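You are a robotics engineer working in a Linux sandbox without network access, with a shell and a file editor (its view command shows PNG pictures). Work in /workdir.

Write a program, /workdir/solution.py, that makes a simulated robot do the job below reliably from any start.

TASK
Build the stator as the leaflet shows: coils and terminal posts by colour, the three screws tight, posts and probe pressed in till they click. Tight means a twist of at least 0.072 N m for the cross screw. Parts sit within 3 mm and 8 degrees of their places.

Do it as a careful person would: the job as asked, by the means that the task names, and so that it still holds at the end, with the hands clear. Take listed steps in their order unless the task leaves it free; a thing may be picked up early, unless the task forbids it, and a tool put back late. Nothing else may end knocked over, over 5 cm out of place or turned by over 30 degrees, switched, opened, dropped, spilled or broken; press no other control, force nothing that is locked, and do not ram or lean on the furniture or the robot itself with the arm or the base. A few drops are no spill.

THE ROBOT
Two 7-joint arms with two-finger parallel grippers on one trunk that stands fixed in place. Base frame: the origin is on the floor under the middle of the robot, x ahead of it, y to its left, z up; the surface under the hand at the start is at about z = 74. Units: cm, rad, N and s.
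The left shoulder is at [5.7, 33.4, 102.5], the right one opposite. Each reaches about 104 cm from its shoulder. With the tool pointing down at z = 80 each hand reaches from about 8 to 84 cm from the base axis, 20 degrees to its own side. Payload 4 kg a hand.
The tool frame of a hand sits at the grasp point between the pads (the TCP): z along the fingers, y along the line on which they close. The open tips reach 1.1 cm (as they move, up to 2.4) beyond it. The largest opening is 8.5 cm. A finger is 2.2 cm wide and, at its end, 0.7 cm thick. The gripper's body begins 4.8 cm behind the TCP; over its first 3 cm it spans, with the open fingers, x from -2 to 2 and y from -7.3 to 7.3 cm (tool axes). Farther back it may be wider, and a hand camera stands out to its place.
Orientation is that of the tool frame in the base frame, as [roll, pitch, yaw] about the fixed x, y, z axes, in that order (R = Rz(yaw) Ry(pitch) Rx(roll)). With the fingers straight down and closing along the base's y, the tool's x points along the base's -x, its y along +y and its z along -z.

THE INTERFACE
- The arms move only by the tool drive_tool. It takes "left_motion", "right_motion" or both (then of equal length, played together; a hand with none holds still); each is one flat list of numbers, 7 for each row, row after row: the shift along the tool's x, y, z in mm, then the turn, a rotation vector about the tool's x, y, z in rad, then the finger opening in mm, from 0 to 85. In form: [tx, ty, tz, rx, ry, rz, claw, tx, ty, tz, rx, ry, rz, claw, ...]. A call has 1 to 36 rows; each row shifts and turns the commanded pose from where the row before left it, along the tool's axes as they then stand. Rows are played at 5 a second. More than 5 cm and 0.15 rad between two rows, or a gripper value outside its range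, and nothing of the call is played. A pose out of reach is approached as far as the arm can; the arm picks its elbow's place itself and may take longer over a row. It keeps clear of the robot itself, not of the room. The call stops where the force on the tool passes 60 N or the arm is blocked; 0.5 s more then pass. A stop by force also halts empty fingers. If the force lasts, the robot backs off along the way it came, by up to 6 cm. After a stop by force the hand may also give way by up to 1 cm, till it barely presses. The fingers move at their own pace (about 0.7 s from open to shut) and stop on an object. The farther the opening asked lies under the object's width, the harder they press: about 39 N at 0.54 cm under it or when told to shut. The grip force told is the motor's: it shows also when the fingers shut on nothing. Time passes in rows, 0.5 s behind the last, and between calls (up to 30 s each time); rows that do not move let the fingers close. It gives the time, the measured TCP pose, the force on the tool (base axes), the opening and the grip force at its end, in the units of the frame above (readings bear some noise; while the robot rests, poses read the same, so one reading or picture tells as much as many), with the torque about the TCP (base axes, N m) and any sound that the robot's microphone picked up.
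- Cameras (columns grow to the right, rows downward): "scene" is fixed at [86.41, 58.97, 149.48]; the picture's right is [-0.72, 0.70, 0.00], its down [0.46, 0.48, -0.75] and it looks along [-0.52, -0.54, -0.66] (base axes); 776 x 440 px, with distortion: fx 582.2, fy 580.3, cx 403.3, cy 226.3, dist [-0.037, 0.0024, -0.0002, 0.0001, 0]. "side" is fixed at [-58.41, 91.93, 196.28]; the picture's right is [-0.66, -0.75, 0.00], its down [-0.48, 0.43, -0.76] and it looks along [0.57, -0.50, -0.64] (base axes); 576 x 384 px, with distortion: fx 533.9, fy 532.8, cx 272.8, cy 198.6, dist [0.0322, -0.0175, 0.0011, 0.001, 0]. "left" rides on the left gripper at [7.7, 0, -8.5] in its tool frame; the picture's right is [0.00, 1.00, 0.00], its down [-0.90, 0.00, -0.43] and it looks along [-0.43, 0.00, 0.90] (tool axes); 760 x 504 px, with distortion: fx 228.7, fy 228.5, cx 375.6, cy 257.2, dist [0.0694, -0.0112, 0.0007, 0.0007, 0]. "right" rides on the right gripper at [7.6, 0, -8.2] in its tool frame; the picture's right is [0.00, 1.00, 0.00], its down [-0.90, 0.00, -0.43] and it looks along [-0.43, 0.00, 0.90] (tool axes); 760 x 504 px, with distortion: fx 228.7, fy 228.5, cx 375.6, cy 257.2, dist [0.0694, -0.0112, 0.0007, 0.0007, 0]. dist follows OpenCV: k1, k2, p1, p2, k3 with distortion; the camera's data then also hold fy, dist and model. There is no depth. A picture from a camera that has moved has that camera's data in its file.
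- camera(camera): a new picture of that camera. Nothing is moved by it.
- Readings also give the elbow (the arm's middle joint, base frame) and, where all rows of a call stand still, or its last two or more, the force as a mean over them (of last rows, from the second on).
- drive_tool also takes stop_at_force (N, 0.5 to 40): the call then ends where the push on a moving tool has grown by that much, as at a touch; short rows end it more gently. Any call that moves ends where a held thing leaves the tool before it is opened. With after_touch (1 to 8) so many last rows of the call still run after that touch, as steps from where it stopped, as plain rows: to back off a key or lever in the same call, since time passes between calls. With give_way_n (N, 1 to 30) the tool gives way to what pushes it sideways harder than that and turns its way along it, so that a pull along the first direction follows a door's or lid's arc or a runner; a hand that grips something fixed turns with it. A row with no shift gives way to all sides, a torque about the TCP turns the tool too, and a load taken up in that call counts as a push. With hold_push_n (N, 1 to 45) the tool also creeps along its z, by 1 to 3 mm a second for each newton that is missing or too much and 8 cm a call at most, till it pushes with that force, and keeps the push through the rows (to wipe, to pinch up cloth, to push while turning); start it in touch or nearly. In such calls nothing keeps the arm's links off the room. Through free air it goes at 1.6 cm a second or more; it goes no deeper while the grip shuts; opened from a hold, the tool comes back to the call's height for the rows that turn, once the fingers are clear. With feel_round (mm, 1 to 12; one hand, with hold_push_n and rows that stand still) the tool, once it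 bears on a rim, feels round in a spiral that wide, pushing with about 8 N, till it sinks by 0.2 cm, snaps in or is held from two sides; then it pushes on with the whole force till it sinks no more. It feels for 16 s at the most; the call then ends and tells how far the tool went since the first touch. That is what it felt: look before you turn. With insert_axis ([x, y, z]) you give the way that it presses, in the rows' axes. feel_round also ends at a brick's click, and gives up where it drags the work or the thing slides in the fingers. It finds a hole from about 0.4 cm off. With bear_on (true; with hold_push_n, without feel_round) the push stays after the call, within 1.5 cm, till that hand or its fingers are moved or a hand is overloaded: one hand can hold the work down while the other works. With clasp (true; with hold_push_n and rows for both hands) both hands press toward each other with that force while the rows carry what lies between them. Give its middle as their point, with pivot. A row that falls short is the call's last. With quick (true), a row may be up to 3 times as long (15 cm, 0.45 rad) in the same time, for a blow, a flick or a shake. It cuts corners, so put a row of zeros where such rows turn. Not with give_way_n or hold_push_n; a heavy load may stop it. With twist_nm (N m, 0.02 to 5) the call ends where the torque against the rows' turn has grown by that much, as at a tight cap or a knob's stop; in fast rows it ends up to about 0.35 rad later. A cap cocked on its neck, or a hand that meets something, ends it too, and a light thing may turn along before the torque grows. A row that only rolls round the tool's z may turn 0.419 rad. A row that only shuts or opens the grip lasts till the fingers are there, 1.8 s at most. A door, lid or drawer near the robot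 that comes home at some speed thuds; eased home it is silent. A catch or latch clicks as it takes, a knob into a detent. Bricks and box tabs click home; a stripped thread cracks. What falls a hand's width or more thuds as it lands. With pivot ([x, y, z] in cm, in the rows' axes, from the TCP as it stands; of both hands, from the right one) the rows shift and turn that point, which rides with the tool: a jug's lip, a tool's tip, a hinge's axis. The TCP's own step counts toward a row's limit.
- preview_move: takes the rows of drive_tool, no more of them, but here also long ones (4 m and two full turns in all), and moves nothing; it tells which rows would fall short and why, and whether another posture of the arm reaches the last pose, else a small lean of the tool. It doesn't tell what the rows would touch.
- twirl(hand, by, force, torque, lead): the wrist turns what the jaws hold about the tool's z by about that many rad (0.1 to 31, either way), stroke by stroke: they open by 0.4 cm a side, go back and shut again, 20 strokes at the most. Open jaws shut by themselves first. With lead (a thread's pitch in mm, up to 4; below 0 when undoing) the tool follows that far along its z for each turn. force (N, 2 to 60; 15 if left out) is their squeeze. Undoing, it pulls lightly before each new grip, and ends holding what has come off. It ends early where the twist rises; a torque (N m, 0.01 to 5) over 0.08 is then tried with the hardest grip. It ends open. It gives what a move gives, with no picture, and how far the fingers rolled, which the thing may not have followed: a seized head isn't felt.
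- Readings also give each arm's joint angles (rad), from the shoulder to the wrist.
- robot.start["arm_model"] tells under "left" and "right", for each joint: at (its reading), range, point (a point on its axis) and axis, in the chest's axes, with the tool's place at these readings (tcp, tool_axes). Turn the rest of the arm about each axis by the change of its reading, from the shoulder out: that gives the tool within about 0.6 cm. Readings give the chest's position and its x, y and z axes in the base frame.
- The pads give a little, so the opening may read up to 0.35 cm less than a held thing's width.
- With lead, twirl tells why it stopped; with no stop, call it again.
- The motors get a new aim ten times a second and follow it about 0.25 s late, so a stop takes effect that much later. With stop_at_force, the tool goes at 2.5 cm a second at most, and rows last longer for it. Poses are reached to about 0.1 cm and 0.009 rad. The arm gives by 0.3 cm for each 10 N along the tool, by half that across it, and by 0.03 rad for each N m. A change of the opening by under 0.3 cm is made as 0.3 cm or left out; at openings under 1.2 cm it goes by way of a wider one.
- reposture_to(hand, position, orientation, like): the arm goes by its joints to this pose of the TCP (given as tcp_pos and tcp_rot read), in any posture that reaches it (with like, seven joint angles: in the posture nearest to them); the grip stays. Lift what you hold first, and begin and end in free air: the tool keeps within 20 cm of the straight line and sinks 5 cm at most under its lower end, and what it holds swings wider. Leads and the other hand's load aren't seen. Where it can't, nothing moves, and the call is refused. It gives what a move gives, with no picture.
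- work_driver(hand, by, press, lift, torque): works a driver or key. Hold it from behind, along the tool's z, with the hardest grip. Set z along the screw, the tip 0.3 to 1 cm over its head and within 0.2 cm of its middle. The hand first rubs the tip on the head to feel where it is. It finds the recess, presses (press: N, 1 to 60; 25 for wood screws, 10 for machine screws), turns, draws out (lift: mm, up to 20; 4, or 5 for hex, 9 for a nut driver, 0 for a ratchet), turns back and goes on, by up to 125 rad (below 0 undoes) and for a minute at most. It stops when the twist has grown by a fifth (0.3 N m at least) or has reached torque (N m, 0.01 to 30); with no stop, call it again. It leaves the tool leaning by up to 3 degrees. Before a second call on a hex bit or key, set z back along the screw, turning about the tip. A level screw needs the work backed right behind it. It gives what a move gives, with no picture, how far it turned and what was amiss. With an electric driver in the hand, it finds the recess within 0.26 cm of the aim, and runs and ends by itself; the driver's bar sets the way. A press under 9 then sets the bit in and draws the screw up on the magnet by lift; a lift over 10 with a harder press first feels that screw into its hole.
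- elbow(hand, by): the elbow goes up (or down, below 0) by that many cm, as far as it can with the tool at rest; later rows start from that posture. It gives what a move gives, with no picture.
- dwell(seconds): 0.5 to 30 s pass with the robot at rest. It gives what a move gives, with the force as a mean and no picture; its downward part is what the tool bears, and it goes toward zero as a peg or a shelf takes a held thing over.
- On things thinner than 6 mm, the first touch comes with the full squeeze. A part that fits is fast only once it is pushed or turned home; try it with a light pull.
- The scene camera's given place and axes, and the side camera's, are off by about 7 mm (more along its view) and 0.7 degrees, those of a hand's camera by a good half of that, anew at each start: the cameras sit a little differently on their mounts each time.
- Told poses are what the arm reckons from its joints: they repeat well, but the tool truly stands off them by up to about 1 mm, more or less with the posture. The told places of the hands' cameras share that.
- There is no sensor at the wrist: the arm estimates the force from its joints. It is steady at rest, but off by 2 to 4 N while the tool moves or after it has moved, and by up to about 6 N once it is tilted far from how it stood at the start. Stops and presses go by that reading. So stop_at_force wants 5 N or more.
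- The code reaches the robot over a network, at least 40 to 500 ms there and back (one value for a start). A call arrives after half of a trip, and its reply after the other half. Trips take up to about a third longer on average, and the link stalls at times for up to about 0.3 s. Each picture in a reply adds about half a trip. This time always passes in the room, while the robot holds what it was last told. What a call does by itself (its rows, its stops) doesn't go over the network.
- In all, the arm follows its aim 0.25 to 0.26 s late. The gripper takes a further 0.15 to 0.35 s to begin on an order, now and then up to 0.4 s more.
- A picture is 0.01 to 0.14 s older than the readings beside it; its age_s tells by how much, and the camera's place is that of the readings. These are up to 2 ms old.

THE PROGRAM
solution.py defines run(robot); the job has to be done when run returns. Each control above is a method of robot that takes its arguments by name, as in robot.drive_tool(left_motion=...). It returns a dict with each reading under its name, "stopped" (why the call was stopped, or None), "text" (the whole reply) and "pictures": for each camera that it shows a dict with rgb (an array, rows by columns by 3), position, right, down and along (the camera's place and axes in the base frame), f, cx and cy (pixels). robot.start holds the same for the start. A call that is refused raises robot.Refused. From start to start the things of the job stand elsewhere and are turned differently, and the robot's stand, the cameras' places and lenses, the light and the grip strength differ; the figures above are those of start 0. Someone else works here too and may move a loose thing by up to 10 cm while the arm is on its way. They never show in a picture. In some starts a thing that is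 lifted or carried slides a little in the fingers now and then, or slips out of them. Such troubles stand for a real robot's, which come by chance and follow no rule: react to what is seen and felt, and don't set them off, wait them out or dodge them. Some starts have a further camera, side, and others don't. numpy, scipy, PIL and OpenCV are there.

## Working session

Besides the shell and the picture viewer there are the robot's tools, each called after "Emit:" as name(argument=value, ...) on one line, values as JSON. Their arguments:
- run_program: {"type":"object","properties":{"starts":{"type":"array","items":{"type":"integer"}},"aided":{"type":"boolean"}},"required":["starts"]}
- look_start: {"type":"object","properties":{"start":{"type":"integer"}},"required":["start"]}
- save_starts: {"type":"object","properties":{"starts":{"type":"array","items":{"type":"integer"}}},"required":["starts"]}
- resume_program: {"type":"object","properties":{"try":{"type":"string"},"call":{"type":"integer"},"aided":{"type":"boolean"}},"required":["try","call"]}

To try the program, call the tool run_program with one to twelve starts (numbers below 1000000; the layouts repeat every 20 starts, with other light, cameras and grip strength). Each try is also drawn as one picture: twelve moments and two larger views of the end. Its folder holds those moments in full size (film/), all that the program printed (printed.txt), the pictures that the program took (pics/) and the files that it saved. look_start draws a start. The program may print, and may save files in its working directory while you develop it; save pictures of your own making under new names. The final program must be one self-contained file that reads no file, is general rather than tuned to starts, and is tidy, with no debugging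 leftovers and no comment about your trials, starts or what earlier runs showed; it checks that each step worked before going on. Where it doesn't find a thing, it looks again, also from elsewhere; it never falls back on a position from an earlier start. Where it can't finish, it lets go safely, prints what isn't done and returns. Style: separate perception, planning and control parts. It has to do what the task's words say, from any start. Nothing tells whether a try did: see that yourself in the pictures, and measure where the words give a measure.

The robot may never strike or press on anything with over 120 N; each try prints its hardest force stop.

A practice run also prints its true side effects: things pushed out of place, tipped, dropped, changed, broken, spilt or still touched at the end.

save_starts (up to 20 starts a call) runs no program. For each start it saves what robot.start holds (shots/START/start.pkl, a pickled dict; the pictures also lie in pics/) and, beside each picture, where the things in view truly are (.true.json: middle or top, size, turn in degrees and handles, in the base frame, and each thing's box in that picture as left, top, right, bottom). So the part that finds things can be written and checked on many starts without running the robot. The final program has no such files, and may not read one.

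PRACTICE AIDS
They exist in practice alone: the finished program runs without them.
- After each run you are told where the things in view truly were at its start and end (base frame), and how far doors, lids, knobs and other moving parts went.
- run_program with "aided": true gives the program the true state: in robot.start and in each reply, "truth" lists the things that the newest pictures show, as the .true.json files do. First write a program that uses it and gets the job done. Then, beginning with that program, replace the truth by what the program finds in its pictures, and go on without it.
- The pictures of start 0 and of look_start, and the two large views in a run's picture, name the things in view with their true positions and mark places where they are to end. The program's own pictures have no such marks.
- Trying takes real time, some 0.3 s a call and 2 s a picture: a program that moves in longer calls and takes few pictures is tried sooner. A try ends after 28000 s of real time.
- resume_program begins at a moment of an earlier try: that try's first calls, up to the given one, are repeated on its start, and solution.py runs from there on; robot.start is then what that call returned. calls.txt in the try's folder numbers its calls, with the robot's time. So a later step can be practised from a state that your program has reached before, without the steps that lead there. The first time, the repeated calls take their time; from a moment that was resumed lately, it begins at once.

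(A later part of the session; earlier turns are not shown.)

```bash
cd /workdir && cat src/24_scene.py
```

```text
@dataclass(eq=False)
class Kind:
    """A sort of thing: how many there are, how it looks and what room it takes, in its own frame.

    Rest is its pose in the frame of its pattern, which lies on the bench. Balls cover it when carried.
    """
    name: str
    count: int
    pattern: Pattern
    outline: object
    solids: list
    balls: np.ndarray = None
    middle: tuple = (0, 0, 0)
    rest: np.ndarray = None
    peg: Peg = None


def coil_kind(colour):
    fan = rad(np.linspace(-27, 27, 4))
    outline = np.r_[polar(COIL_OUTER + 0.05, fan), polar(COIL_INNER, fan[[3, 0]])]
    return Kind(colour + " coil", 2, coil_pattern(colour), coil_outline(colour),
                [solid(outline, 0, COIL_TOP), drum(polar(PIN_CIRCLE, 0), 0.15, 0, PIN_TOP)],
                np.array([(3.4, y, z, 1.5) for y in (-0.8, 0.8) for z in (1.2, 4.0)]), COIL_MIDDLE, np.eye(4))


def ring_kind():
    solids = [drum(0, RING_OUTER, 0, RING_TOP)] + [drum(ear, 0.8, 0, RING_TOP) for ear in polar(EAR_CIRCLE, EARS)]
    solids += [drum(polar(SOCKET_CIRCLE, angle), 0.76, 0, SOCKET_TOP) for angle in SOCKETS.values()]
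    return Kind("ring", 1, ring_pattern(), ring_outline, solids,
                np.c_[circle(5.8, 12, 0.9), np.full(12, 1.1)], rest=np.eye(4))


def peg_kind(peg, count=1, pattern=None, outline=None):
    balls = [(0, 0, z, radius) for low, high, radius, _ in peg.sections
             for z in np.linspace(low, high, int(high - low) // 2 + 3)[1:-1]]
    return Kind(peg.name, count, pattern or peg_pattern(peg), outline or peg_outline(peg),
                [drum(0, radius, low, high) for low, high, radius, _ in peg.sections],
                np.array(balls), peg.middle, lying(peg), peg)


HOUSING = Kind("housing", 1, housing_pattern(True), housing_outline,
               [box((-PLATE_HALF, -PLATE_HALF, 0), (PLATE_HALF, PLATE_HALF, PLATE_TOP)), drum(0, 5.3, 0, RIM_TOP),
                drum(PROBE_HOLE, 0.8, 0, PROBE_HOLE[2])]
               + [drum(ear, 0.7, 0, PILLAR_TOP) for ear in polar(EAR_CIRCLE, EARS)], rest=np.eye(4))
RACK = Kind("rack", 1, rack_pattern(), rack_outline,
            [box((-RACK_LENGTH / 2, -RACK_WIDTH / 2, 0), (RACK_LENGTH / 2, RACK_WIDTH / 2, RACK_TOP)),
             box((-13.9, -RACK_WIDTH / 2, 0), (13.9, RACK_WIDTH / 2, 0.6))], rest=np.eye(4))
LEAFLET = Kind("leaflet", 1, leaflet_pattern(), leaflet_outline,
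               placed(turn(x=np.pi / 2), [solid([(-9.9, 0), (9.9, 0), (5.9, 26.8), (5.2, 26.8)], -21.2, 21.2)]))
COILS = {colour: coil_kind(colour) for colour in POCKETS}
RING = ring_kind()
SCREWS = peg_kind(SCREW, 3)
SCREWDRIVER = peg_kind(DRIVER, 1, driver_pattern(), driver_outline)
TERMINALS = {colour: peg_kind(peg) for colour, peg in POSTS.items()}
SENSOR = peg_kind(PROBE)
BIG_TO_SMALL = [HOUSING, RACK, RING, SCREWDRIVER, *COILS.values(), SENSOR, *TERMINALS.values(), SCREWS]


@dataclass(eq=False)
class Hole:
    """Where a peg goes: the place of its tip, in the frame of ring or housing, and how deep that lies."""
    kind: Kind
    tip: np.ndarray
    depth: float
    in_ring: bool = True


SCREW_HOLES = [Hole(SCREWS, polar(EAR_CIRCLE, angle, -0.3), RING_TOP + 0.3) for angle in EARS]
CLICK_HOLES = [Hole(TERMINALS[colour], polar(SOCKET_CIRCLE, angle, SOCKET_TOP - 0.9), 0.9)
               for colour, angle in SOCKETS.items()] + [Hole(SENSOR, PROBE_HOLE - 2.4 * UP, 2.4, False)]


@dataclass(eq=False)
class Thing:
    """A thing that was seen: how well it matched, from how far, and in how many views."""
    kind: Kind
    pose: np.ndarray
    score: float = 1.0
    range: float = 0.0
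    views: int = 1

    @property
    def middle(self):
        return apply(self.pose, self.kind.middle)

    @property
    def solids(self):
        return placed(self.pose, self.kind.solids)

    @property
    def stands(self):
        return self.pose[2, 2] > 0.8


def settled(views, kind, pose):
    """Fits a thing that rests on the bench to views. Thin shafts, like ends and arcs need several beginnings."""
    pivot = shift(*apply(pose, kind.middle))
    poses = [pose]
    if kind is SCREWDRIVER:
        poses = [about(apply(pose, 14 * UP), turn(z=yaw)) @ pose @ shift(z=slide)
                 for yaw in rad([-4, -2, 0, 2, 4]) for slide in (-0.7, 0, 0.6)]
    if kind in TERMINALS.values():
        poses.append(about(pivot[:3, 3], turn(z=np.pi)) @ pose)
    if kind in COILS.values():
        poses += [pose @ turn(z=yaw) for yaw in rad([-14, -7, 7, 14])]
    return best_of(fit(views, kind.outline, first, [0.4, 0.4, 0.04, 0, 0, 0.12], pivot=pivot) for first in poses)


def best_of(fits):
    return max(fits, key=lambda result: result.share)


def in_fingers(view, kind, pose):
    """Fits a held part, given and found in the tool frame. It may have slid or tipped between the pads."""
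    grip, pose = view.tool @ shift(z=fingertip(view.gap) - 0.5), view.tool @ pose
    found = fit([view], kind.outline, pose, [0.12, 0.05, 0.05, 0.01, 0.02, 0.01], (3, 2, 1.5), grip)
    if found.share < 0.75:
        slides = ((0, 0, 0), (0.4, 0, 0), (-0.4, 0, 0), (0, 0.5, 0), (0, 1.0, 0), (0, 0, 0.15), (0, 0, -0.15))
        slid = best_of(fit([view], kind.outline, grip @ shift(x, 0, z) @ turn(y=tip) @ inverse(grip) @ pose,
                           [0.3, 0.04, 0.3, 0.015, 0.1, 0.015], (6, 4, 3, 2, 1.5), grip) for x, z, tip in slides)
        found = slid if slid.share > found.share + 0.12 else found
    return replace(found, pose=inverse(view.tool) @ found.pose)


def bit_in_view(view, pose):
    """Fits the held driver's end, seen against the bench. It tips about the place where the pads hold it."""
    grip = view.tool @ shift(z=fingertip(view.gap) - 1.2)
    firsts = [grip @ turn(x, y) @ inverse(grip) @ view.tool @ pose
              for x in np.linspace(-0.075, 0.075, 7) for y in np.linspace(-0.12, 0.12, 9)]
    found = best_of(fit([view], bit_outline, first, [0, 0, 0, 0.03, 0.03, 0], (4, 3, 2, 1.5), grip) for first in firsts)
    return Fit(inverse(view.tool) @ found.pose, found.share, found.sureness)


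def in_seat(view, kind, seat):
    """Fits a part that was let go at its seat; it may have stuck higher up."""
    return best_of(fit([view], kind.outline, raised(seat, height), [0.1, 0.1, 0.3, 0.02, 0.02, 0.03],
                       pivot=shift(*apply(seat, kind.middle))) for height in (0, 0.8, 1.6))


def calibrate_colours(views):
    """Sets a camera's white balance so that the bench, which fills most of these views, looks as usual."""
    colours = []
    for view in views:
        spots = grid(np.arange(32, 75), view.eye[1] + np.arange(-30, 31), BENCH)
        colours.append(view.sample(view.rgb, view.project(spots[view.sees(spots, 0.5)])))
    colours = np.concatenate(colours) + 1.0
    gains = np.array(BENCH_COLOUR) / np.median(colours / colours[:, 1:2], 0)
    views[0].mount.gains = np.clip(gains, 0.65, 1.5).astype(np.float32)
    for view in views:
        view.maps.clear()


def calibrate_by_pads(views):
    """Finds where a hand's camera sits from where the finger pads show."""
    sightings = [(view, pads_outline(view.gap), lambda six, v=view: inverse(v.told @ step(six)) @ v.tool, False)
                 for view in views]
    tries = [refine(sightings, [0.6, 0.6, 1.0, 0, 0, 0], (8, 5, 3, 2, 1.5), (x, y, z, 0, 0, 0))
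             for x, y, z in itertools.product((0, -0.45, 0.45), (-0.25, 0.25), (0, -1, 1))]
    views[0].mount.error = max(tries, key=lambda result: result[1])[0]


def calibrate_by_housing(views, housing):
    """Finds how a hand's camera sits and where the housing is, from views at several yaws."""
    mount, sightings = views[0].mount, []
    for view in views:
        def seen(numbers, view=view):
            return inverse(view.told @ step(numbers[:6]))

        sightings += [(view, housing_outline, lambda n, seen=seen: seen(n) @ housing @ step(n[6:]), True),
                      (view, pads_outline(view.gap), lambda n, seen=seen, v=view: seen(n) @ v.tool, False)]
    spreads = [0.6, 0.6, 1.0, 0.01, 0.01, 0.01, 0.5, 0.5, 0.5, 0.003, 0.003, 0.05]
    numbers, share, _ = refine(sightings, spreads, (6, 4, 3, 2, 2, 1.5, 1.5), np.r_[mount.error, np.zeros(6)])
    if share < 0.45:
        raise Setback("the housing doesn't look as it should")
    mount.error = numbers[:6]
    pose = housing @ step(numbers[6:])
    return upright(*pose[:3, 3], yaw_of(pose))


class Scene:
    """What is known of the bench: the loose things, and what has been fitted into the housing."""

    CELLS = np.stack(np.meshgrid(np.arange(10.0, 105), np.arange(-85.0, 86), indexing="ij"), -1)

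    def __init__(self):
        self.bench = BENCH
        self.things, self.fitted = [], []
        self.bare = np.zeros(self.CELLS.shape[:2], bool)

    def wanted(self, kind):
        """How many of a kind must still lie about."""
        return kind.count - sum(thing.kind is kind for thing in self.fitted)

    def loose(self, kind):
        """The likeliest things of a kind, as many as are wanted at most."""
        things = [thing for thing in self.things if thing.kind is kind]
        return sorted(things, key=lambda thing: -thing.score - 0.04 * min(thing.views, 4))[:self.wanted(kind)]

    def misses(self, kind):
        return len(self.loose(kind)) < self.wanted(kind)

    @property
    def housing(self):
        return self.loose(HOUSING)[0]

    @property
    def ring(self):
        """The fitted ring, or None."""
        return next((part for part in self.fitted if part.kind is RING), None)

    def seat(self, hole):
        """The pose of a peg in its hole."""
        return self.housing.pose @ (self.ring.pose if hole.in_ring else np.eye(4)) @ shift(*hole.tip)

    def seated(self):
        """The fitted parts, in the base frame."""
        return [Thing(part.kind, self.housing.pose @ part.pose) for part in self.fitted]

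    def solids(self, without=None, kinds=(LEAFLET, *BIG_TO_SMALL)):
        """The room that things take; the fitted parts go with the housing."""
        things = [thing for kind in kinds for thing in self.loose(kind) if thing is not without]
        if any(thing.kind is HOUSING for thing in things):
            things += self.seated()
        return [planes for thing in things for planes in thing.solids]

    def unseen(self):
        """Room to keep out of: at first all of the bench, later either side, where other work may stand."""
        sides = self.CELLS[0, self.bare.sum(0) > 15, 1]
        top = self.bench + LEAFLET_TOP[2]
        if not len(sides):
            return [box((20, -200, 0), (200, 200, top))]
        return [box((20, -200, 0), (200, sides.min() - 12, top)), box((20, sides.max() + 12, 0), (200, 200, top))]

    def on_bench(self, spots, radius):
        """The share of bare bench around each spot."""
        cells = np.round(np.asarray(spots)[..., None, :2] + circle(radius, 12, 0)[:, :2] - self.CELLS[0, 0])
        inside = ((cells >= 0) & (cells < self.bare.shape)).all(-1)
        cells = np.clip(cells, 0, np.array(self.bare.shape) - 1).astype(int)
        return (self.bare[cells[..., 0], cells[..., 1]] & inside).mean(-1)

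    def risk(self, spots):
        """How bad it would be to drop a thing from each spot: high up, near the housing or near the bench's edge."""
        bare = cv2.erode(self.bare.astype(np.uint8), np.ones((3, 3))) > 0
        edge = cv2.convexHull(self.CELLS[bare].astype(np.float32))[:, 0]
        inland = -room_from([solid(edge, 0, 1000)], spots)
        return (0.05 * (spots[:, 2] - self.bench) + 2 * ramp(inland, 20, 0)
                + 1.5 * ramp(distance(spots, self.housing.middle), 20, 10))

    def free_spots(self, radius):
        """Places on the bench with bare room around them."""
        spots = self.CELLS[::2, ::2][self.bare[::2, ::2]]
        spots = np.c_[spots, np.full(len(spots), self.bench)]
        spots = spots[(self.on_bench(spots, radius + 1) > 0.8) & (self.on_bench(spots, radius / 2) > 0.8)]
        return spots[room_from(self.solids(), spots + 0.3 * UP) > radius]

    def note_bench(self, view):
        spots = np.concatenate([self.CELLS, np.full(self.bare.shape + (1,), self.bench)], -1)
        self.bare |= view.sees(spots, 0.3) & (view.shows("bench", view.project(spots)) > 0.6)

    def find_leaflet(self, views):
        places = np.array(list(itertools.product(np.arange(50, 112, 2.0), np.arange(-36, 37, 3.0),
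                                                 rad(np.arange(-42, 43, 7.0)))))
        scores = agreement(views, LEAFLET.pattern, places, self.bench)
        score, (x, y, yaw) = max((climb(views, LEAFLET.pattern, places[k], self.bench, 1.5)
                                  for k in np.argsort(-scores)[:6]), key=lambda pair: pair[0])
        if score > 0.5:
            pose = upright(x, y, self.bench, yaw)
            pose = fit(views, leaflet_outline, pose, [1, 1, 0, 0, 0, 0.05], (8, 5, 3, 2)).pose
            self.things = [thing for thing in self.things if thing.kind is not LEAFLET]
            self.things.append(Thing(LEAFLET, pose, score))

    def sight(self, view, kind, centre=None, within=np.inf):
        """The things of a kind that a view shows on the bench, but not on or behind bigger things."""
        bigger = BIG_TO_SMALL[:BIG_TO_SMALL.index(kind)] + [LEAFLET]
        if kind.peg is None or kind is SCREWDRIVER:
            bigger = [other for other in bigger if other is not RACK]
        others = self.solids(kinds=bigger) if kind is not HOUSING else []

        def allowed(spots):
            near = np.flatnonzero((distance(spots, view.eye) < 1.5 * (view.eye[2] - self.bench))
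                                  & (distance(spots, spots if centre is None else centre) < within))
            near = near[self.on_bench(spots[near], 2 + kind.pattern.size / 2) > 0.3]
            return near[~crosses(others, view.eye, spots[near], 0.5 if kind is SCREWS else 0.15)]

        things = []
        for match, pose in search(view, kind.pattern, self.bench, allowed, 2 * self.wanted(kind) + 1):
            if match > 0.28:
                fitted = settled([view], kind, pose @ kind.rest)
                things.append(Thing(kind, fitted.pose, (match + fitted.share) / 2))
        things = [thing for thing in things if thing.score > (0.7 if kind is SCREWS else 0.54)]
        for driver in self.loose(SCREWDRIVER) if kind is SCREWS else ():
            shaft = apply(driver.pose, np.arange(-1, 11, 0.5)[:, None] * UP)
            things = [thing for thing in things if not self.lines_up(view, thing.middle, shaft)]
        if kind.peg and kind is not SCREWDRIVER:
            things += [thing for thing in self.in_rack(view, kind)
                       if centre is None or distance(thing.middle, centre) < within]
        for thing in things:
            thing.range = np.linalg.norm(thing.middle - view.eye)
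        return things

    @staticmethod
    def lines_up(view, point, others):
        """Whether a view shows a point next to one of some others."""
        return distance(view.on_plane(view.project(others), point[2]), point).min() < 1.2

    def in_rack(self, view, kind):
        """The pegs of a kind that stand in the rack. A screw shows by hiding its hole."""
        if not self.loose(RACK):
            return []
        holes = apply(self.loose(RACK)[0].pose, RACK_HOLES)
        ways = holes - view.eye
        seen = view.sees(holes, 0.5) & (np.linalg.norm(ways, axis=1) < np.minimum(50, -1.4 * ways[:, 2]))
        if kind is SCREWS:
            seen &= ~crosses(self.solids(kinds=(SENSOR, *TERMINALS.values())), view.eye, holes, 0.4)
            grey = view.image.min(2)
            dots = view.sample(grey, view.project(holes[:, None] + grid(*[np.linspace(-0.2, 0.2, 5)] * 2, 0)))
            white = np.median(view.sample(grey, view.project(holes[:, None] + circle(1.1, 8, 0))), 1)
            depth = (1 - dots.min(1) / white) * np.linalg.norm(ways, axis=1)
            seen &= white > 140
            usual = np.percentile(depth[seen], 65) if seen.sum() >= 3 else 0
            scores = 0.9 - 0.55 * depth / usual if usual > 6 else np.zeros(len(holes))
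        else:
            low, high, radius, colour = max(kind.peg.sections, key=lambda section: section[1] - section[0]
                                            if section[3] != "steel" else 0)
            body = np.concatenate([circle(0.8 * radius, 8, RACK_FLOOR - RACK_TOP + z)
                                   for z in np.linspace(low, high, 5)[1:-1]])
            share = {name: view.shows(name, view.project(holes[:, None] + body)).mean(1)
                     for name in (colour, "red", "blue")}
            scores = 0.9 * ramp(share[colour], 0, 0.3)
            if colour == "yellow":
                scores *= ramp(share["red"] + share["blue"], 0.15, 0.05)
        return [Thing(kind, shift(*hole[:2], self.bench + RACK_FLOOR), score)
                for hole, score in zip(holes[seen], scores[seen]) if score > 0.55]

    def merge(self, new):
        """Adds a sighting; of two at one place, the nearer and better one counts."""
        for old in self.things:
            if old.kind is new.kind and distance(old.middle, new.middle) < 0.5 + 0.6 * new.kind.pattern.size:
                old.views += 1
                if new.score - 0.004 * new.range > old.score - 0.004 * old.range:
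                    old.pose, old.score, old.range = new.pose, new.score, new.range
                return
        self.things.append(new)

    def take_in(self, views, kinds):
        """Looks for kinds of things in views."""
        for view in views:
            self.note_bench(view)
        for kind in (kind for kind in BIG_TO_SMALL if kind in kinds and self.wanted(kind)):
            for view in views:
                for thing in self.sight(view, kind):
                    self.merge(thing)
            if kind in (HOUSING, RACK):
                for thing in self.loose(kind):
                    thing.pose = fit(views, kind.outline, thing.pose, [0.5, 0.5, 0, 0, 0, 0.05], (4, 3, 2)).pose

    def check(self, view, thing):
        """Finds a thing again in a close view; it may have been moved. Forgets it if it isn't there."""
        for other in self.loose(RACK) + self.loose(SCREWDRIVER):
            if other is not thing and distance(other.middle, thing.middle) < 18:
                found = settled([view], other.kind, other.pose)
                other.pose = found.pose if found.share > 0.5 else other.pose
        rivals = [other.middle for other in self.loose(thing.kind) if other is not thing]
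        found = [new for new in self.sight(view, thing.kind, thing.middle, 15)
                 if all(distance(new.middle, rival) > 1.5 for rival in rivals)]
        if not found:
            self.things.remove(thing)
            return False
        best = max(found, key=lambda new: new.score - 0.01 * distance(new.middle, thing.middle))
        thing.pose, thing.score, thing.range, thing.views = best.pose, best.score, best.range, 4
        self.things = [other for other in self.things if other is thing or other.kind is not thing.kind
                       or distance(other.middle, thing.middle) > 1.5]
        return True

    def check_housing(self, view):
        """Corrects the poses of housing and ring by a close view. Tells whether the housing has been moved."""
        found, moved = self.fit_stator(view, self.housing.pose), False
        if found.share < 0.45:
            places = search(view, housing_pattern(not self.ring), self.bench,
                            lambda spots: distance(spots, self.housing.middle) < 20, 3)
            best = best_of([found] + [self.fit_stator(view, pose) for _, pose in places])
            found, moved = best, best.share > 0.45 and best is not found
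        if found.share > 0.45:
            self.housing.pose = found.pose
            if self.ring:
                ring = fit([view.behind(self.hiding())], ring_outline, found.pose @ self.ring.pose,
                           [0.1, 0.1, 0, 0, 0, 0.02], (3, 2, 1.5))
                self.ring.pose = inverse(found.pose) @ ring.pose if ring.share > 0.5 else self.ring.pose
        return moved

    def hiding(self):
        """The solids of the fitted parts that hide some of housing and ring."""
        return [planes for part in self.seated() if part.kind is not RING for planes in part.solids]

    def fit_stator(self, view, pose):
        """Fits the housing, as far as it is built."""
        def with_ring(eye):
            ring = self.ring.pose
            return joined([plate_outline(eye), ring_outline(apply(inverse(ring), eye)).moved(ring)])

        hiding = placed(pose @ inverse(self.housing.pose), self.hiding())
        return fit([view.behind(hiding)], with_ring if self.ring else housing_outline, pose,
                   [0.3, 0.3, 0.06, 0, 0, 0.03])
```

```bash
cd /workdir && cat src/22_shapes.py
```

```text
# An outline gives the edges of a thing, in its own frame, as they show from an eye in that frame.

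def faces_eye(edges, eye):
    """For the edges of a top face: whether the wall below them can be seen."""
    return (np.cross(edges.tangents, UP) * (eye - edges.points)).sum(1) > 0


def silhouette(edges, eye, depth):
    """A top face's edges, moved to the wall's foot where the wall shows."""
    return Edges(edges.points - depth * faces_eye(edges, eye)[:, None] * UP, edges.tangents, edges.contrasts)


def lit_top(edges, eye):
    """A coloured top face's edges; against its own wall it stands out only by being brighter."""
    return Edges(edges.points, edges.tangents,
                 np.where(faces_eye(edges, eye)[:, None], CONTRASTS["pale"], edges.contrasts))


def sector(material, inner, outer, height, first, last, count):
    return joined([arc(material, height * UP, outer, count, first, last),
                   arc(material, height * UP, inner, count, last, first),
                   line(material, polar(inner, first, height), polar(outer, first, height), 3),
                   line(material, polar(outer, last, height), polar(inner, last, height), 3)])


def plate_outline(eye):
    """What shows of the housing at every stage."""
    edges = [arc("pale", PROBE_HOLE, 0.8, 16), arc("dark", PROBE_HOLE, 0.3, 8)]
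    for quarter in range(4):
        ends = apply(turn(z=quarter * np.pi / 2), [[PLATE_HALF, -5, PLATE_TOP], [PLATE_HALF, 5, PLATE_TOP]])
        edges.append(silhouette(line("grey", *ends, 8), eye, PLATE_TOP))
    return joined(edges)


def housing_outline(eye):
    edges = [plate_outline(eye), arc("pale", 2.56 * UP, 1.8, 24)]
    for centre in polar(EAR_CIRCLE, EARS, PILLAR_TOP):
        edges += [arc("pale", centre, 0.7, 20), arc("dark", centre, 0.26, 10)]
    for colour, angles in POCKETS.items():
        for angle in angles:
            edges += [sector(colour, 4.67, 5.31, RIM_TOP, angle - rad(11.9), angle + rad(11.9), 3),
                      arc("pale", RIM_TOP * UP, 5.31, 6, angle + rad(14), angle + rad(46)),
                      arc("pale", RIM_TOP * UP, 4.67, 6, angle + rad(46), angle + rad(14))]
    return joined(edges)


def ring_outline(eye):
    top = RING_TOP * UP
    walls = [arc("dark", top, RING_INNER, 30, 2 * np.pi, 0)]
    edges = []
    for angle in EARS:
        walls += [arc("dark", top, RING_OUTER, 5, angle + rad(a), angle + rad(a + 22)) for a in (16, 76)]
        walls.append(arc("dark", polar(EAR_CIRCLE, angle, RING_TOP), 0.8, 10, angle - 1.4, angle + 1.4))
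    for colour, angle in SOCKETS.items():
        centre = polar(SOCKET_CIRCLE, angle, SOCKET_TOP)
        edges += [lit_top(arc(colour, centre, 0.755, 18), eye), arc("dark", centre, 0.267, 10)]
    for centre in polar(PIN_CIRCLE, np.arange(6) * np.pi / 3, RING_TOP + 0.02):
        edges.append(arc("copper", centre, 0.52, 12))
    return joined(edges + [silhouette(joined(walls), eye, RING_TOP)])


def coil_outline(colour):
    """The coloured caps of yoke and shoe; towards the winding only their tops stand out."""
    caps, tops = [], []
    for open_side, wound_side, top, depth, half, count in ((COIL_OUTER, 3.89, COIL_TOP, 0.85, rad(26.6), 14),
                                                           (COIL_INNER, 2.35, 4.95, 0.65, -rad(24.5), 8)):
        ends = [line(colour, polar(wound_side, -half, top), polar(open_side, -half, top), 6),
                line(colour, polar(open_side, half, top), polar(wound_side, half, top), 6)]
        caps.append((joined([arc(colour, top * UP, open_side, count, -half, half)] + ends), depth))
        tops.append(arc(colour, top * UP, wound_side, count, half, -half))
    return lambda eye: joined([lit_top(joined(tops), eye)] + [silhouette(cap, eye, depth) for cap, depth in caps])


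def peg_outline(peg):
    def outline(eye):
        sight = unit(peg.middle - eye)
        side = unit(np.cross(sight, UP))
        lengthwise = np.cross(side, sight)
        parts = []
        for index, (first, last, radius, material) in enumerate(peg.sections):
            count = int(2 + 6 * (last - first))
            across = np.arctan2(side[1], side[0])
            sense = np.sign(np.cross(UP, side) @ lengthwise) * np.pi
            edges = joined([line(material, radius * side + first * UP, radius * side + last * UP, count),
                            line(material, last * UP - radius * side, first * UP - radius * side, count),
                            arc(material, last * UP, radius, int(3 + 10 * radius), across, across + sense),
                            arc(material, first * UP, radius, int(3 + 10 * radius), across + sense,
                                across + 2 * sense)])
            keep = np.ones(len(edges.points), bool)
            for other, (low, high, wide, stuff) in enumerate(peg.sections):
                if other != index and ((other - index) * sight[2] < 0 or stuff == material):
                    half = np.sqrt(np.maximum(wide ** 2 - (edges.points @ side) ** 2, 0))
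                    place, bulge = edges.points @ lengthwise, half * abs(sight[2]) + 0.03
                    keep &= ~((half > 0.05) & (place > low * lengthwise[2] - bulge)
                              & (place < high * lengthwise[2] + bulge))
            parts.append(edges[keep])
        return joined(parts)
    return outline


def driver_outline(eye):
    """The driver's edges, but for where it is pointed or rounded."""
    edges = peg_outline(DRIVER)(eye)
    heights = edges.points[:, 2]
    return edges[~np.any([(low < heights) & (heights < high)
                          for low, high in ((-1, 0.5), (10.1, 11), (12.75, 14.8), (19.5, 21))], 0)]


def bit_outline(eye):
    """The end of the driver's shaft, which looks dark from the hand that holds it."""
    radius, toward = DRIVER.sections[0][2], np.arctan2(eye[1], eye[0])
    side = polar(radius, toward + np.pi / 2)
    return joined([line("dark", side + 0.6 * UP, side + 5 * UP, 12), line("dark", 5 * UP - side, 0.6 * UP - side, 12),
                   arc("dark", 0.5 * UP, radius, 8, toward - 0.8, toward + 0.8)])


def rack_outline(eye):
    corners = np.array([(1, 1, 0), (-1, 1, 0), (-1, -1, 0), (1, -1, 0)]) * [RACK_LENGTH / 2, RACK_WIDTH / 2, 0]
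    corners[:, 2] = RACK_TOP
    sides = [line("pale", corners[k], corners[k + 1], 16) for k in (0, 2)]
    return joined(sides + [arc("dark", hole, 0.22, 8) for hole in RACK_HOLES])


def leaflet_outline(eye):
    corners = on_leaflet((0, 0.5), (1, -1))[[2, 0, 1, 3]]
    return joined([line("grey", corners[k], corners[k + 1], count) for k, count in enumerate((8, 20, 8))])


def pads_outline(gap):
    tip, half = fingertip(gap), gap / 2 + 0.03
    corners = [((1.1, half + 0.12, tip - 0.373), (1.1, half + 0.55, tip - 0.373), 4),
               ((1.1, half + 0.637, tip - 0.6), (1.1, half + 0.637, tip - 1.15), 5),
               ((-0.6, half, tip), (0.6, half, tip), 6),
               ((-1.11, half, tip - 3.5), (-1.11, half, tip - 0.8), 14)]
    mirror = np.array([1, -1, 1])
    edges = joined([line("dark", last, first, count) for first, last, count in corners]
                   + [line("dark", mirror * first, mirror * last, count) for first, last, count in corners])
    return lambda eye: edges


def grid(xs, ys, z):
    return np.array([(x, y, z) for x in xs for y in ys], float)


def circle(radius, count, z):
    return polar(radius, np.arange(count) * 2 * np.pi / count, z)


def around(centres, radius, count=4):
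    return (np.reshape(centres, (-1, 1, 3)) + circle(radius, count, 0)).reshape(-1, 3)


def housing_pattern(empty):
    tops = np.r_[polar(EAR_CIRCLE, EARS, PILLAR_TOP), [PROBE_HOLE]]
    marks = [("pale", around(top, 0.48)) for top in tops]
    marks += [("grey", polar(8.4, rad([45, 135, 315]), PLATE_TOP)), ("not pale", around(tops, 1.1))]
    if not empty:
        return Pattern("pale", tops[:3], marks + [("not pale", tops), ("not bench", circle(6.6, 12, 1.2))], 90)
    for colour, angles in POCKETS.items():
        marks += [(colour, polar(5.0, angle + rad([-6, 0, 6]), RIM_TOP)) for angle in angles]
    return Pattern("blue", polar(5.0, POCKETS["blue"], RIM_TOP), marks, 72)


def ring_pattern():
    marks = [(colour, around(polar(SOCKET_CIRCLE, angle, SOCKET_TOP), 0.5)) for colour, angle in SOCKETS.items()]
    marks += [("dark", polar(PIN_CIRCLE, rad([30, 150, 270]), RING_TOP)),
              ("dark", polar(5.6, EARS, RING_TOP)),
              ("copper", around(circle(PIN_CIRCLE, 6, RING_TOP), 0.38))]
    return Pattern("blue", polar(SOCKET_CIRCLE, SOCKETS["blue"], SOCKET_TOP)[None], marks, 72)


def coil_pattern(colour):
    fan = rad(np.linspace(-22, 22, 5))
    beside = np.r_[polar(4.3, rad([-38, 38]), COIL_TOP), polar(2.2, rad([-50, 50]), 4.95),
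                   polar(5.6, fan[::2], COIL_TOP), polar(1.0, fan[2:3], 4.95)]
    marks = [(colour, polar(4.26, fan[:2], COIL_TOP)), (colour, polar(4.26, fan[3:], COIL_TOP)),
             (colour, polar(2.2, fan, 4.95)), ("not " + colour, beside),
             ("copper", polar(3.1, fan[1:4], 4.7)), ("not bench", polar(3.3, 0, np.array([1.0, 2.5, 4.0])))]
    return Pattern(colour, polar(4.26, 0, COIL_TOP)[None], marks)


def lying(peg):
    """A lying peg's pose in a frame on the bench below its middle, with x towards its head."""
    return shift(z=peg.height) @ turn(y=np.pi / 2 - peg.lean) @ shift(z=-peg.length / 2)


def peg_pattern(peg):
    marks, beside = [], []
    for first, last, radius, material in peg.sections:
        lengths = first + (last - first) * np.array([0.2, 0.5, 0.8])
        marks.append((material, [(0, y * radius, z) for z in lengths for y in (-0.5, 0, 0.5)]))
        beside += [(0, y * (radius + 0.35), lengths[1]) for y in (-1, 1)]
    main = max(peg.sections, key=lambda section: (section[1] - section[0]) * section[2])[3]
    marks += [("bench", beside), ("bench", [(0, 0, -0.55), (0, 0, peg.length + 0.7)]), ("not " + main, beside)]
    marks = [(material, apply(lying(peg), points)) for material, points in marks]
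    anchor = next(points.mean(0) for material, points in marks if material == main)
    return Pattern(main, anchor[None], marks, 24)


def driver_pattern():
    def strip(heights, sides):
        return apply(lying(DRIVER), [(0, y, z) for z in heights for y in sides])

    marks = [("yellow", strip((10.9, 11.9), (-0.7, 0, 0.7))), ("dark", strip((13.9, 15.8, 17.8), (-0.9, 0, 0.9))),
             ("yellow", strip((19.8,), (-0.9, 0, 0.9))), ("bench", strip((1, 4, 7), (-1.0, 1.0))),
             ("not dark", strip((11.4, 16), (-2.6, 2.6))), ("not bench", strip((0.9, 3, 5.5, 8), (0,)))]
    return Pattern("yellow", marks[0][1].mean(0)[None], marks, 60)


def rack_pattern():
    lengths = np.linspace(-1, 1, 9) * (RACK_LENGTH / 2 - 0.6)
    marks = [("pale", grid(half, (-1.1, 1.1), RACK_TOP)) for half in (lengths[:2], lengths[2:7], lengths[7:])]
    marks += [("bench", grid(lengths, (y,), 0.6)) for y in (-2.9, 2.9)]
    marks += [("not pale", grid((x,), (-1, 0, 1), 0.6)) for x in (-14.6, 14.6)]
    return Pattern("pale", np.array([[0, 0, RACK_TOP]]), marks, 60)


def on_leaflet(ups, sides):
    """Points on the leaflet's face: a share of the way up, and a share of the way to either side."""
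    return np.array([LEAFLET_FOOT + up * (LEAFLET_TOP - LEAFLET_FOOT) + [0, side * LEAFLET_WIDTH / 2, 0]
                     for up in ups for side in sides])


def leaflet_pattern():
    across = np.linspace(-0.9, 0.9, 7)
    marks = [("pale", on_leaflet((0.04,), across)), ("bench", on_leaflet((0,), across) - [1.3, 0, 0])]
    for side in (-1, 1):
        marks += [("pale", on_leaflet((0.05, 0.2, 0.4), (0.94 * side,))),
                  ("bench", on_leaflet((0.02, 0.06), (1.08 * side,)))]
    return Pattern("pale", marks[0][1], marks)
```

```bash
cd /workdir && cat src/20_views.py
```

```text
# ======================================================================================
# Perception: pictures, coarse search by colour, fine fit to edges
# ======================================================================================

CONTRASTS = {"red": (1, -0.7, -0.3), "yellow": (0.6, 0.4, -1), "brass": (0.6, 0.4, -1),
             "blue": (-0.7, -0.3, 1), "green": (-0.7, 1, -0.3), "copper": (1, -0.2, -0.6),
             "pale": (0.35, 0.35, 0.35), "dark": (-0.35, -0.35, -0.35), "grey": (0.6, -1.3, 0.6),
             "steel": (0, 0, 0)}


def ramp(values, zero, one):
    return np.clip((values - zero) / (one - zero), 0, 1)


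def hand_solids(gap):
    """The parts of a hand that hide things from a camera, in the tool frame."""
    tip, half = fingertip(gap), gap / 2
    finger = [((-1.1, half + 0.03, tip - PAD_LENGTH), (1.1, half + 0.67, tip - 0.35)),
              ((-0.7, half + 0.03, tip - 1), (0.7, half + 0.67, tip - 0.03)),
              ((-1.5, half + 0.1, tip - 6), (1.5, half + 2.3, tip - 3.3)),
              ((-2.0, half + 0.1, -9), (2.0, 7.4, tip - 4.9))]
    mirrored = [((a[0], -b[1], a[2]), (b[0], -a[1], b[2])) for a, b in finger]
    return [box(*corners) for corners in finger + mirrored + [((-3.8, -4.3, -16), (2.6, 4.3, -4.7))]]


class Mount:
    """Where a hand's camera sits on the tool as told, by how much that is off, and its white balance."""

    def __init__(self):
        self.readings, self.error, self.gains = [], np.zeros(6), np.ones(3, np.float32)

    def tool_for(self, camera, tool):
        """The tool's pose by way of the camera's, which is told more finely."""
        self.readings.append(inverse(tool) @ camera)
        mean = np.mean(self.readings, 0)
        return camera @ inverse(frame(Rotation.from_matrix(mean[:3, :3]).as_matrix(), mean[:3, 3]))


class View:
    """A picture from a hand's camera, with the means to relate it to the room."""

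    def __init__(self, picture, tool, gap, mount):
        axes = np.c_[picture["right"], picture["down"], picture["along"]]
        self.told = frame(Rotation.from_matrix(axes).as_matrix(), picture["position"])
        self.tool, self.gap, self.mount = mount.tool_for(self.told, tool), gap, mount
        self.screens = placed(self.tool, hand_solids(gap))
        self.rgb = np.asarray(picture["rgb"])
        self.size = np.array(self.rgb.shape[1::-1])
        self.focal = np.array([picture["f"], picture.get("fy", picture["f"])])
        self.centre = np.array([picture["cx"], picture["cy"]])
        self.distortion = np.array(picture.get("dist", np.zeros(5)), float)
        self.maps, self.mask = {}, None

    @property
    def image(self):
        if "image" not in self.maps:
            self.maps["image"] = brightened(self.rgb * self.mount.gains)
        return self.maps["image"]

    @property
    def camera(self):
        return self.told @ step(self.mount.error)

    @property
    def eye(self):
        return self.camera[:3, 3]

    def pixels(self, local):
        """Where points given in the camera's frame show; far off if they don't."""
        depth = np.maximum(local[..., 2], 1e-3)
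        x, y = local[..., 0] / depth, local[..., 1] / depth
        k1, k2, p1, p2, k3 = self.distortion
        squared = np.minimum(x * x + y * y, 4.0)
        scale = 1 + squared * (k1 + squared * (k2 + squared * k3))
        bent = np.stack([x * scale + 2 * p1 * x * y + p2 * (squared + 2 * x * x),
                         y * scale + 2 * p2 * x * y + p1 * (squared + 2 * y * y)], -1)
        return bent * self.focal + self.centre

    def project(self, points):
        return self.pixels(apply(inverse(self.camera), points))

    def rays(self, pixels):
        pixels = np.asarray(pixels, float)
        local = np.ones(pixels.shape[:-1] + (3,))
        local[..., :2] = (pixels - self.centre) / self.focal
        for _ in range(6):
            local[..., :2] += 0.85 * (pixels - self.pixels(local)) / self.focal
        return local @ self.camera[:3, :3].T

    def on_plane(self, pixels, height):
        rays = self.rays(pixels)
        return self.eye + rays * ((height - self.eye[2]) / np.minimum(rays[..., 2], -1e-3))[..., None]

    def behind(self, solids):
        """The same view, with more things in the way."""
        view = copy.copy(self)
        view.screens, view.mask = self.screens + list(solids), None
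        return view

    def sees(self, points, slack=0.0):
        """Which points lie in the picture with nothing in front of them."""
        pixels = self.project(points)
        return ((pixels > 3) & (pixels < self.size - 4)).all(-1) & ~crosses(self.screens, self.eye, points, slack)

    @property
    def clear(self):
        """Which pixels look past all that is in the way."""
        if self.mask is None:
            grid = np.stack(np.meshgrid(*(np.arange(1.5, n, 4) for n in self.size)), -1)
            hidden = crosses(self.screens, self.eye, self.eye + 90 * self.rays(grid), 0.08)
            self.mask = cv2.resize(1 - hidden.astype(np.uint8), tuple(self.size), interpolation=cv2.INTER_NEAREST)
        return self.mask

    def material(self, name):
        """How much each pixel looks like a material, from 0 to 255."""
        if name not in self.maps:
            self.maps.update({key: (255 * values).astype(np.uint8)
                              for key, values in material_maps(self.image).items()})
        return self.maps[name]

    def shows(self, name, pixels):
        """How much some pixels look like a material, from 0 to 1; "not ..." is the opposite."""
        if name.startswith("not "):
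            return 1 - self.shows(name[4:], pixels)
        return self.sample(self.material(name), pixels) / 255

    def sample(self, image, pixels, method=cv2.INTER_LINEAR):
        flat = np.clip(pixels, -10, 5000).astype(np.float32).reshape(-1, 2)
        padded = np.resize(flat, (-(-len(flat) // 256), 256, 2))
        values = cv2.remap(image, padded, None, method, borderMode=cv2.BORDER_REPLICATE)
        return values.reshape((-1,) + image.shape[2:])[:len(flat)].reshape(pixels.shape[:-1] + image.shape[2:])


def greenness(image):
    return 1 - (image[..., 0] + image[..., 2]) / (2 * image[..., 1] + 1)


def brightened(rgb):
    """The picture, smoothed, and made brighter if the bench looks dim."""
    image = cv2.GaussianBlur(rgb.astype(np.float32), (0, 0), 0.5)
    pixels = image[::6, ::6].reshape(-1, 3)
    bench = pixels[(np.abs(greenness(pixels) - 0.2) < 0.1) & (pixels.argmax(1) == 1), 1]
    return image * float(np.clip(175 / np.median(bench), 1, 1.5)) if len(bench) > 500 else image


def material_maps(image):
    hue, saturation, value = cv2.split(cv2.cvtColor(image, cv2.COLOR_RGB2HSV))
    green = greenness(image)

    def hued(middle, half):
        return ramp(np.abs((hue - middle + 180) % 360 - 180), half + 8, half) * ramp(value, 35, 65)

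    vivid = ramp(saturation, 0.25, 0.42)
    bench = (ramp(np.abs(hue - 135), 60, 45) * ramp(green, 0.06, 0.12) * ramp(green, 0.42, 0.34)
             * ramp(value, 50, 80))
    grey = ramp(saturation, 0.3, 0.18) * ramp(green, 0.12, 0.06)
    glaring = hued(62, 16) * ramp(saturation, 0.15, 0.25) * ramp(value, 215, 240)
    return {"red": hued(358, 10) * vivid, "yellow": np.maximum(hued(52, 9) * vivid, glaring),
            "blue": hued(214, 14) * vivid,
            "green": hued(130, 16) * ramp(green, 0.32, 0.42), "copper": hued(22, 11) * vivid,
            "brass": np.maximum(hued(48, 18) * ramp(saturation, 0.1, 0.25), 0.4 * grey), "bench": bench, "grey": grey,
            "pale": ramp(value, 160, 205) * grey, "dark": ramp(value, 150, 115) * (1 - bench),
            "steel": ramp(saturation, 0.3, 0.2) * ramp(green, 0.15, 0.08)}


@dataclass
class Pattern:
    """Groups of points on a part with the material that shows there; a search starts at the anchors."""
    anchor: str
    anchors: np.ndarray
    marks: list
    yaws: int = 36

    @property
    def size(self):
        return max(np.abs(points[:, :2]).max() for _, points in self.marks)


def agreement(views, pattern, places, floor):
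    """How well a pattern fits at each place (x, y, yaw) on a floor, from 0 to 1."""
    cos, sin = np.cos(places[:, 2:]), np.sin(places[:, 2:])
    logs = []
    for material, points in pattern.marks:
        x, y, z = np.transpose(points)
        spots = np.stack(np.broadcast_arrays(
            places[:, :1] + cos * x - sin * y, places[:, 1:2] + sin * x + cos * y, floor + z), -1)
        seen = matched = 0
        for view in views:
            pixels = view.project(spots)
            clear = 1.0 * view.sample(view.clear, pixels) * ((pixels > 0) & (pixels < view.size)).all(-1)
            seen, matched = seen + clear, matched + clear * view.shows(material, pixels)
        values = (matched + 0.3 * np.maximum(1 - seen, 0)) / np.maximum(seen, 1)
        logs.append(np.log(0.04 + 0.96 * values.mean(1)))
    return np.exp(np.mean(logs, 0))


def climb(views, pattern, place, floor, stride=0.4):
    """The best place near a given one, with its agreement."""
    moves = np.array(list(itertools.product((0, -1, 1), repeat=3)), float)
    moves[:, 2] /= pattern.size
    while True:
        places = place + stride * moves
        scores = agreement(views, pattern, places, floor)
        best = np.argmax(scores)
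        if scores[best] > scores[0] + 1e-3:
            place = places[best]
        elif stride > 0.06:
            stride /= 2
        else:
            return scores[0], place


def search(view, pattern, floor, allowed, most=1):
    """The best places of a pattern in a view, as (agreement, pose), best first."""
    rows, columns = np.nonzero(view.material(pattern.anchor) * view.clear > 127)
    spots = view.on_plane(np.c_[columns, rows], floor + pattern.anchors[0, 2])
    spots = spots[allowed(spots)]
    if not len(spots):
        return []
    for cell in (0.35, 0.5, 0.7, 1.0, 1.4, 2.0, 2.8):
        _, groups, counts = np.unique(np.floor(spots[:, :2] / cell), axis=0, return_inverse=True,
                                      return_counts=True)
        if len(counts) * len(pattern.anchors) <= 350:
            break
    spots = np.c_[[np.bincount(groups.ravel(), spots[:, k]) / counts for k in (0, 1)]].T
    yaws = np.arange(pattern.yaws) * 2 * np.pi / pattern.yaws
    places = np.concatenate([np.c_[spots - apply(turn(z=yaw), anchor)[:2], np.full(len(spots), yaw)]
                             for yaw in yaws for anchor in pattern.anchors])
    scores = agreement([view], pattern, places, floor)
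    climbed = []
    for _ in range(4 + 3 * most):
        best = np.argmax(scores)
        if scores[best] < 0.15:
            break
        climbed.append(climb([view], pattern, places[best], floor))
        scores[(distance(places, places[best]) < pattern.size / 3)
               & (np.abs(wrap(places[:, 2] - places[best, 2])) < 0.6)] = 0
    found = []
    for score, (x, y, yaw) in sorted(climbed, key=lambda pair: -pair[0]):
        if all(distance((x, y), pose[:3, 3]) > 0.7 * pattern.size for _, pose in found):
            found.append((score, upright(x, y, floor, yaw)))
    return found[:most]


@dataclass
class Edges:
    """Points on edges. Seen along its tangent, each has its material on the left."""
    points: np.ndarray
    tangents: np.ndarray
    contrasts: np.ndarray

    def __getitem__(self, chosen):
        return Edges(self.points[chosen], self.tangents[chosen], self.contrasts[chosen])

    def moved(self, pose):
        return Edges(apply(pose, self.points), self.tangents @ pose[:3, :3].T, self.contrasts)


def joined(edges):
    return Edges(*(np.concatenate([getattr(part, name) for part in edges])
                   for name in ("points", "tangents", "contrasts")))


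def arc(material, centre, radius, count, first=0.0, last=2 * np.pi):
    angles = first + (np.arange(count) + 0.5) / count * (last - first)
    return Edges(centre + polar(radius, angles), polar(np.sign(last - first), angles + np.pi / 2),
                 np.tile(CONTRASTS[material], (count, 1)))


def line(material, first, last, count):
    first, last = np.asarray(first, float), np.asarray(last, float)
    return Edges(first + (np.arange(count)[:, None] + 0.5) / count * (last - first),
                 np.tile(unit(last - first), (count, 1)), np.tile(CONTRASTS[material], (count, 1)))


def find_edges(view, pixels, normals, contrasts, reach):
    """How far along each normal the likeliest edge lies, in pixels, and how sure that is."""
    offsets = np.arange(-reach - 1, reach + 1.01, 0.5)
    profiles = view.sample(view.image, pixels[:, None] + offsets[:, None] * normals[:, None], cv2.INTER_CUBIC)
    drops = profiles[:, :-2] - profiles[:, 2:]
    response = np.where(contrasts.any(1)[:, None], (drops * contrasts[:, None]).sum(2),
                        0.6 * np.linalg.norm(drops, axis=2))
    middle, offsets = response[:, 1:-1], offsets[2:-2]
    peaks = np.maximum(middle, 0) * (middle >= response[:, :-2]) * (middle >= response[:, 2:])
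    best = np.argmax(peaks * np.exp(-0.5 * (offsets / reach) ** 2), 1)
    rows = np.arange(len(best))
    before, at, after = (response[rows, best + k] for k in range(3))
    fraction = np.clip(0.5 * (before - after) / np.minimum(before - 2 * at + after, -1e-6), -1, 1)
    return offsets[best] + 0.5 * fraction, ramp(peaks[rows, best], 3, 16)


def refine(sightings, spreads, reaches, first=0.0):
    """Finds the numbers that lay outlines onto the edges in pictures.

    A sighting is (view, outline, placing, hidden): placing maps the numbers to the outline's pose in the
    camera's frame, and hidden says whether hands can hide it. Spreads tell how far from zero the numbers
    may be, and first where to begin. Gives the numbers, the share of edge points that then fit, and
    how sure each number is.
    """
    spreads = np.asarray(spreads, float)
    free = np.flatnonzero(spreads)
    numbers, share, sureness = np.zeros(len(spreads)) + first, 0.0, spreads.copy()
    for reach in reaches:
        slopes, offsets, weights = [], [], []
        for view, outline, placing, hidden in sightings:
            pose = placing(numbers)
            edges = outline(inverse(pose)[:3, 3])
            if hidden:
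                edges = edges[view.sees(apply(view.camera @ pose, edges.points), 0.04)]
            if not len(edges.points):
                continue
            pixels = view.pixels(apply(pose, edges.points))
            tangents = unit(view.pixels(apply(pose, edges.points + 0.01 * edges.tangents)) - pixels)
            normals = tangents[:, ::-1] * [-1, 1]
            nudged = [view.pixels(apply(placing(numbers + 1e-4 * np.eye(len(numbers))[k]), edges.points))
                      for k in free]
            slopes.append(((np.array(nudged) - pixels) * normals).sum(2).T / 1e-4)
            offset, weight = find_edges(view, pixels, normals, edges.contrasts, reach)
            offsets.append(offset)
            weights.append(weight)
        if sum(map(len, offsets)) < 6:
            return numbers, 0.0, spreads
        slopes, offsets, weights = map(np.concatenate, (slopes, offsets, weights))
        prior, change = np.diag((0.7 / spreads[free]) ** 2), np.zeros(len(free))
        for scale in np.geomspace(reach, 0.15 + 0.15 * reach, 8):
            robust = weights / (1 + ((offsets - slopes @ change) / scale) ** 2)
            system = slopes.T @ (slopes * robust[:, None]) + prior
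            change = np.linalg.solve(system, slopes.T @ (robust * offsets) - prior @ numbers[free])
        numbers[free] += change
        share = np.mean(weights * (np.abs(offsets - slopes @ change) < 0.9))
        sureness[free] = 0.7 * np.sqrt(np.diag(np.linalg.inv(system)))
    return numbers, share, sureness


@dataclass
class Fit:
    pose: np.ndarray
    share: float
    sureness: np.ndarray


def fit(views, outline, pose, spreads, reaches=(5, 3, 2, 1.5), pivot=None):
    """Moves a pose, along and about the pivot's axes, till its outline fits the views."""
    pivot = shift(*pose[:3, 3]) if pivot is None else pivot
    rest = inverse(pivot) @ pose
    sightings = [(view, outline, lambda six, lead=inverse(view.camera) @ pivot: lead @ step(six) @ rest, True)
                 for view in views]
    six, share, sureness = refine(sightings, spreads, reaches)
    return Fit(pivot @ step(six) @ rest, share, sureness)
```

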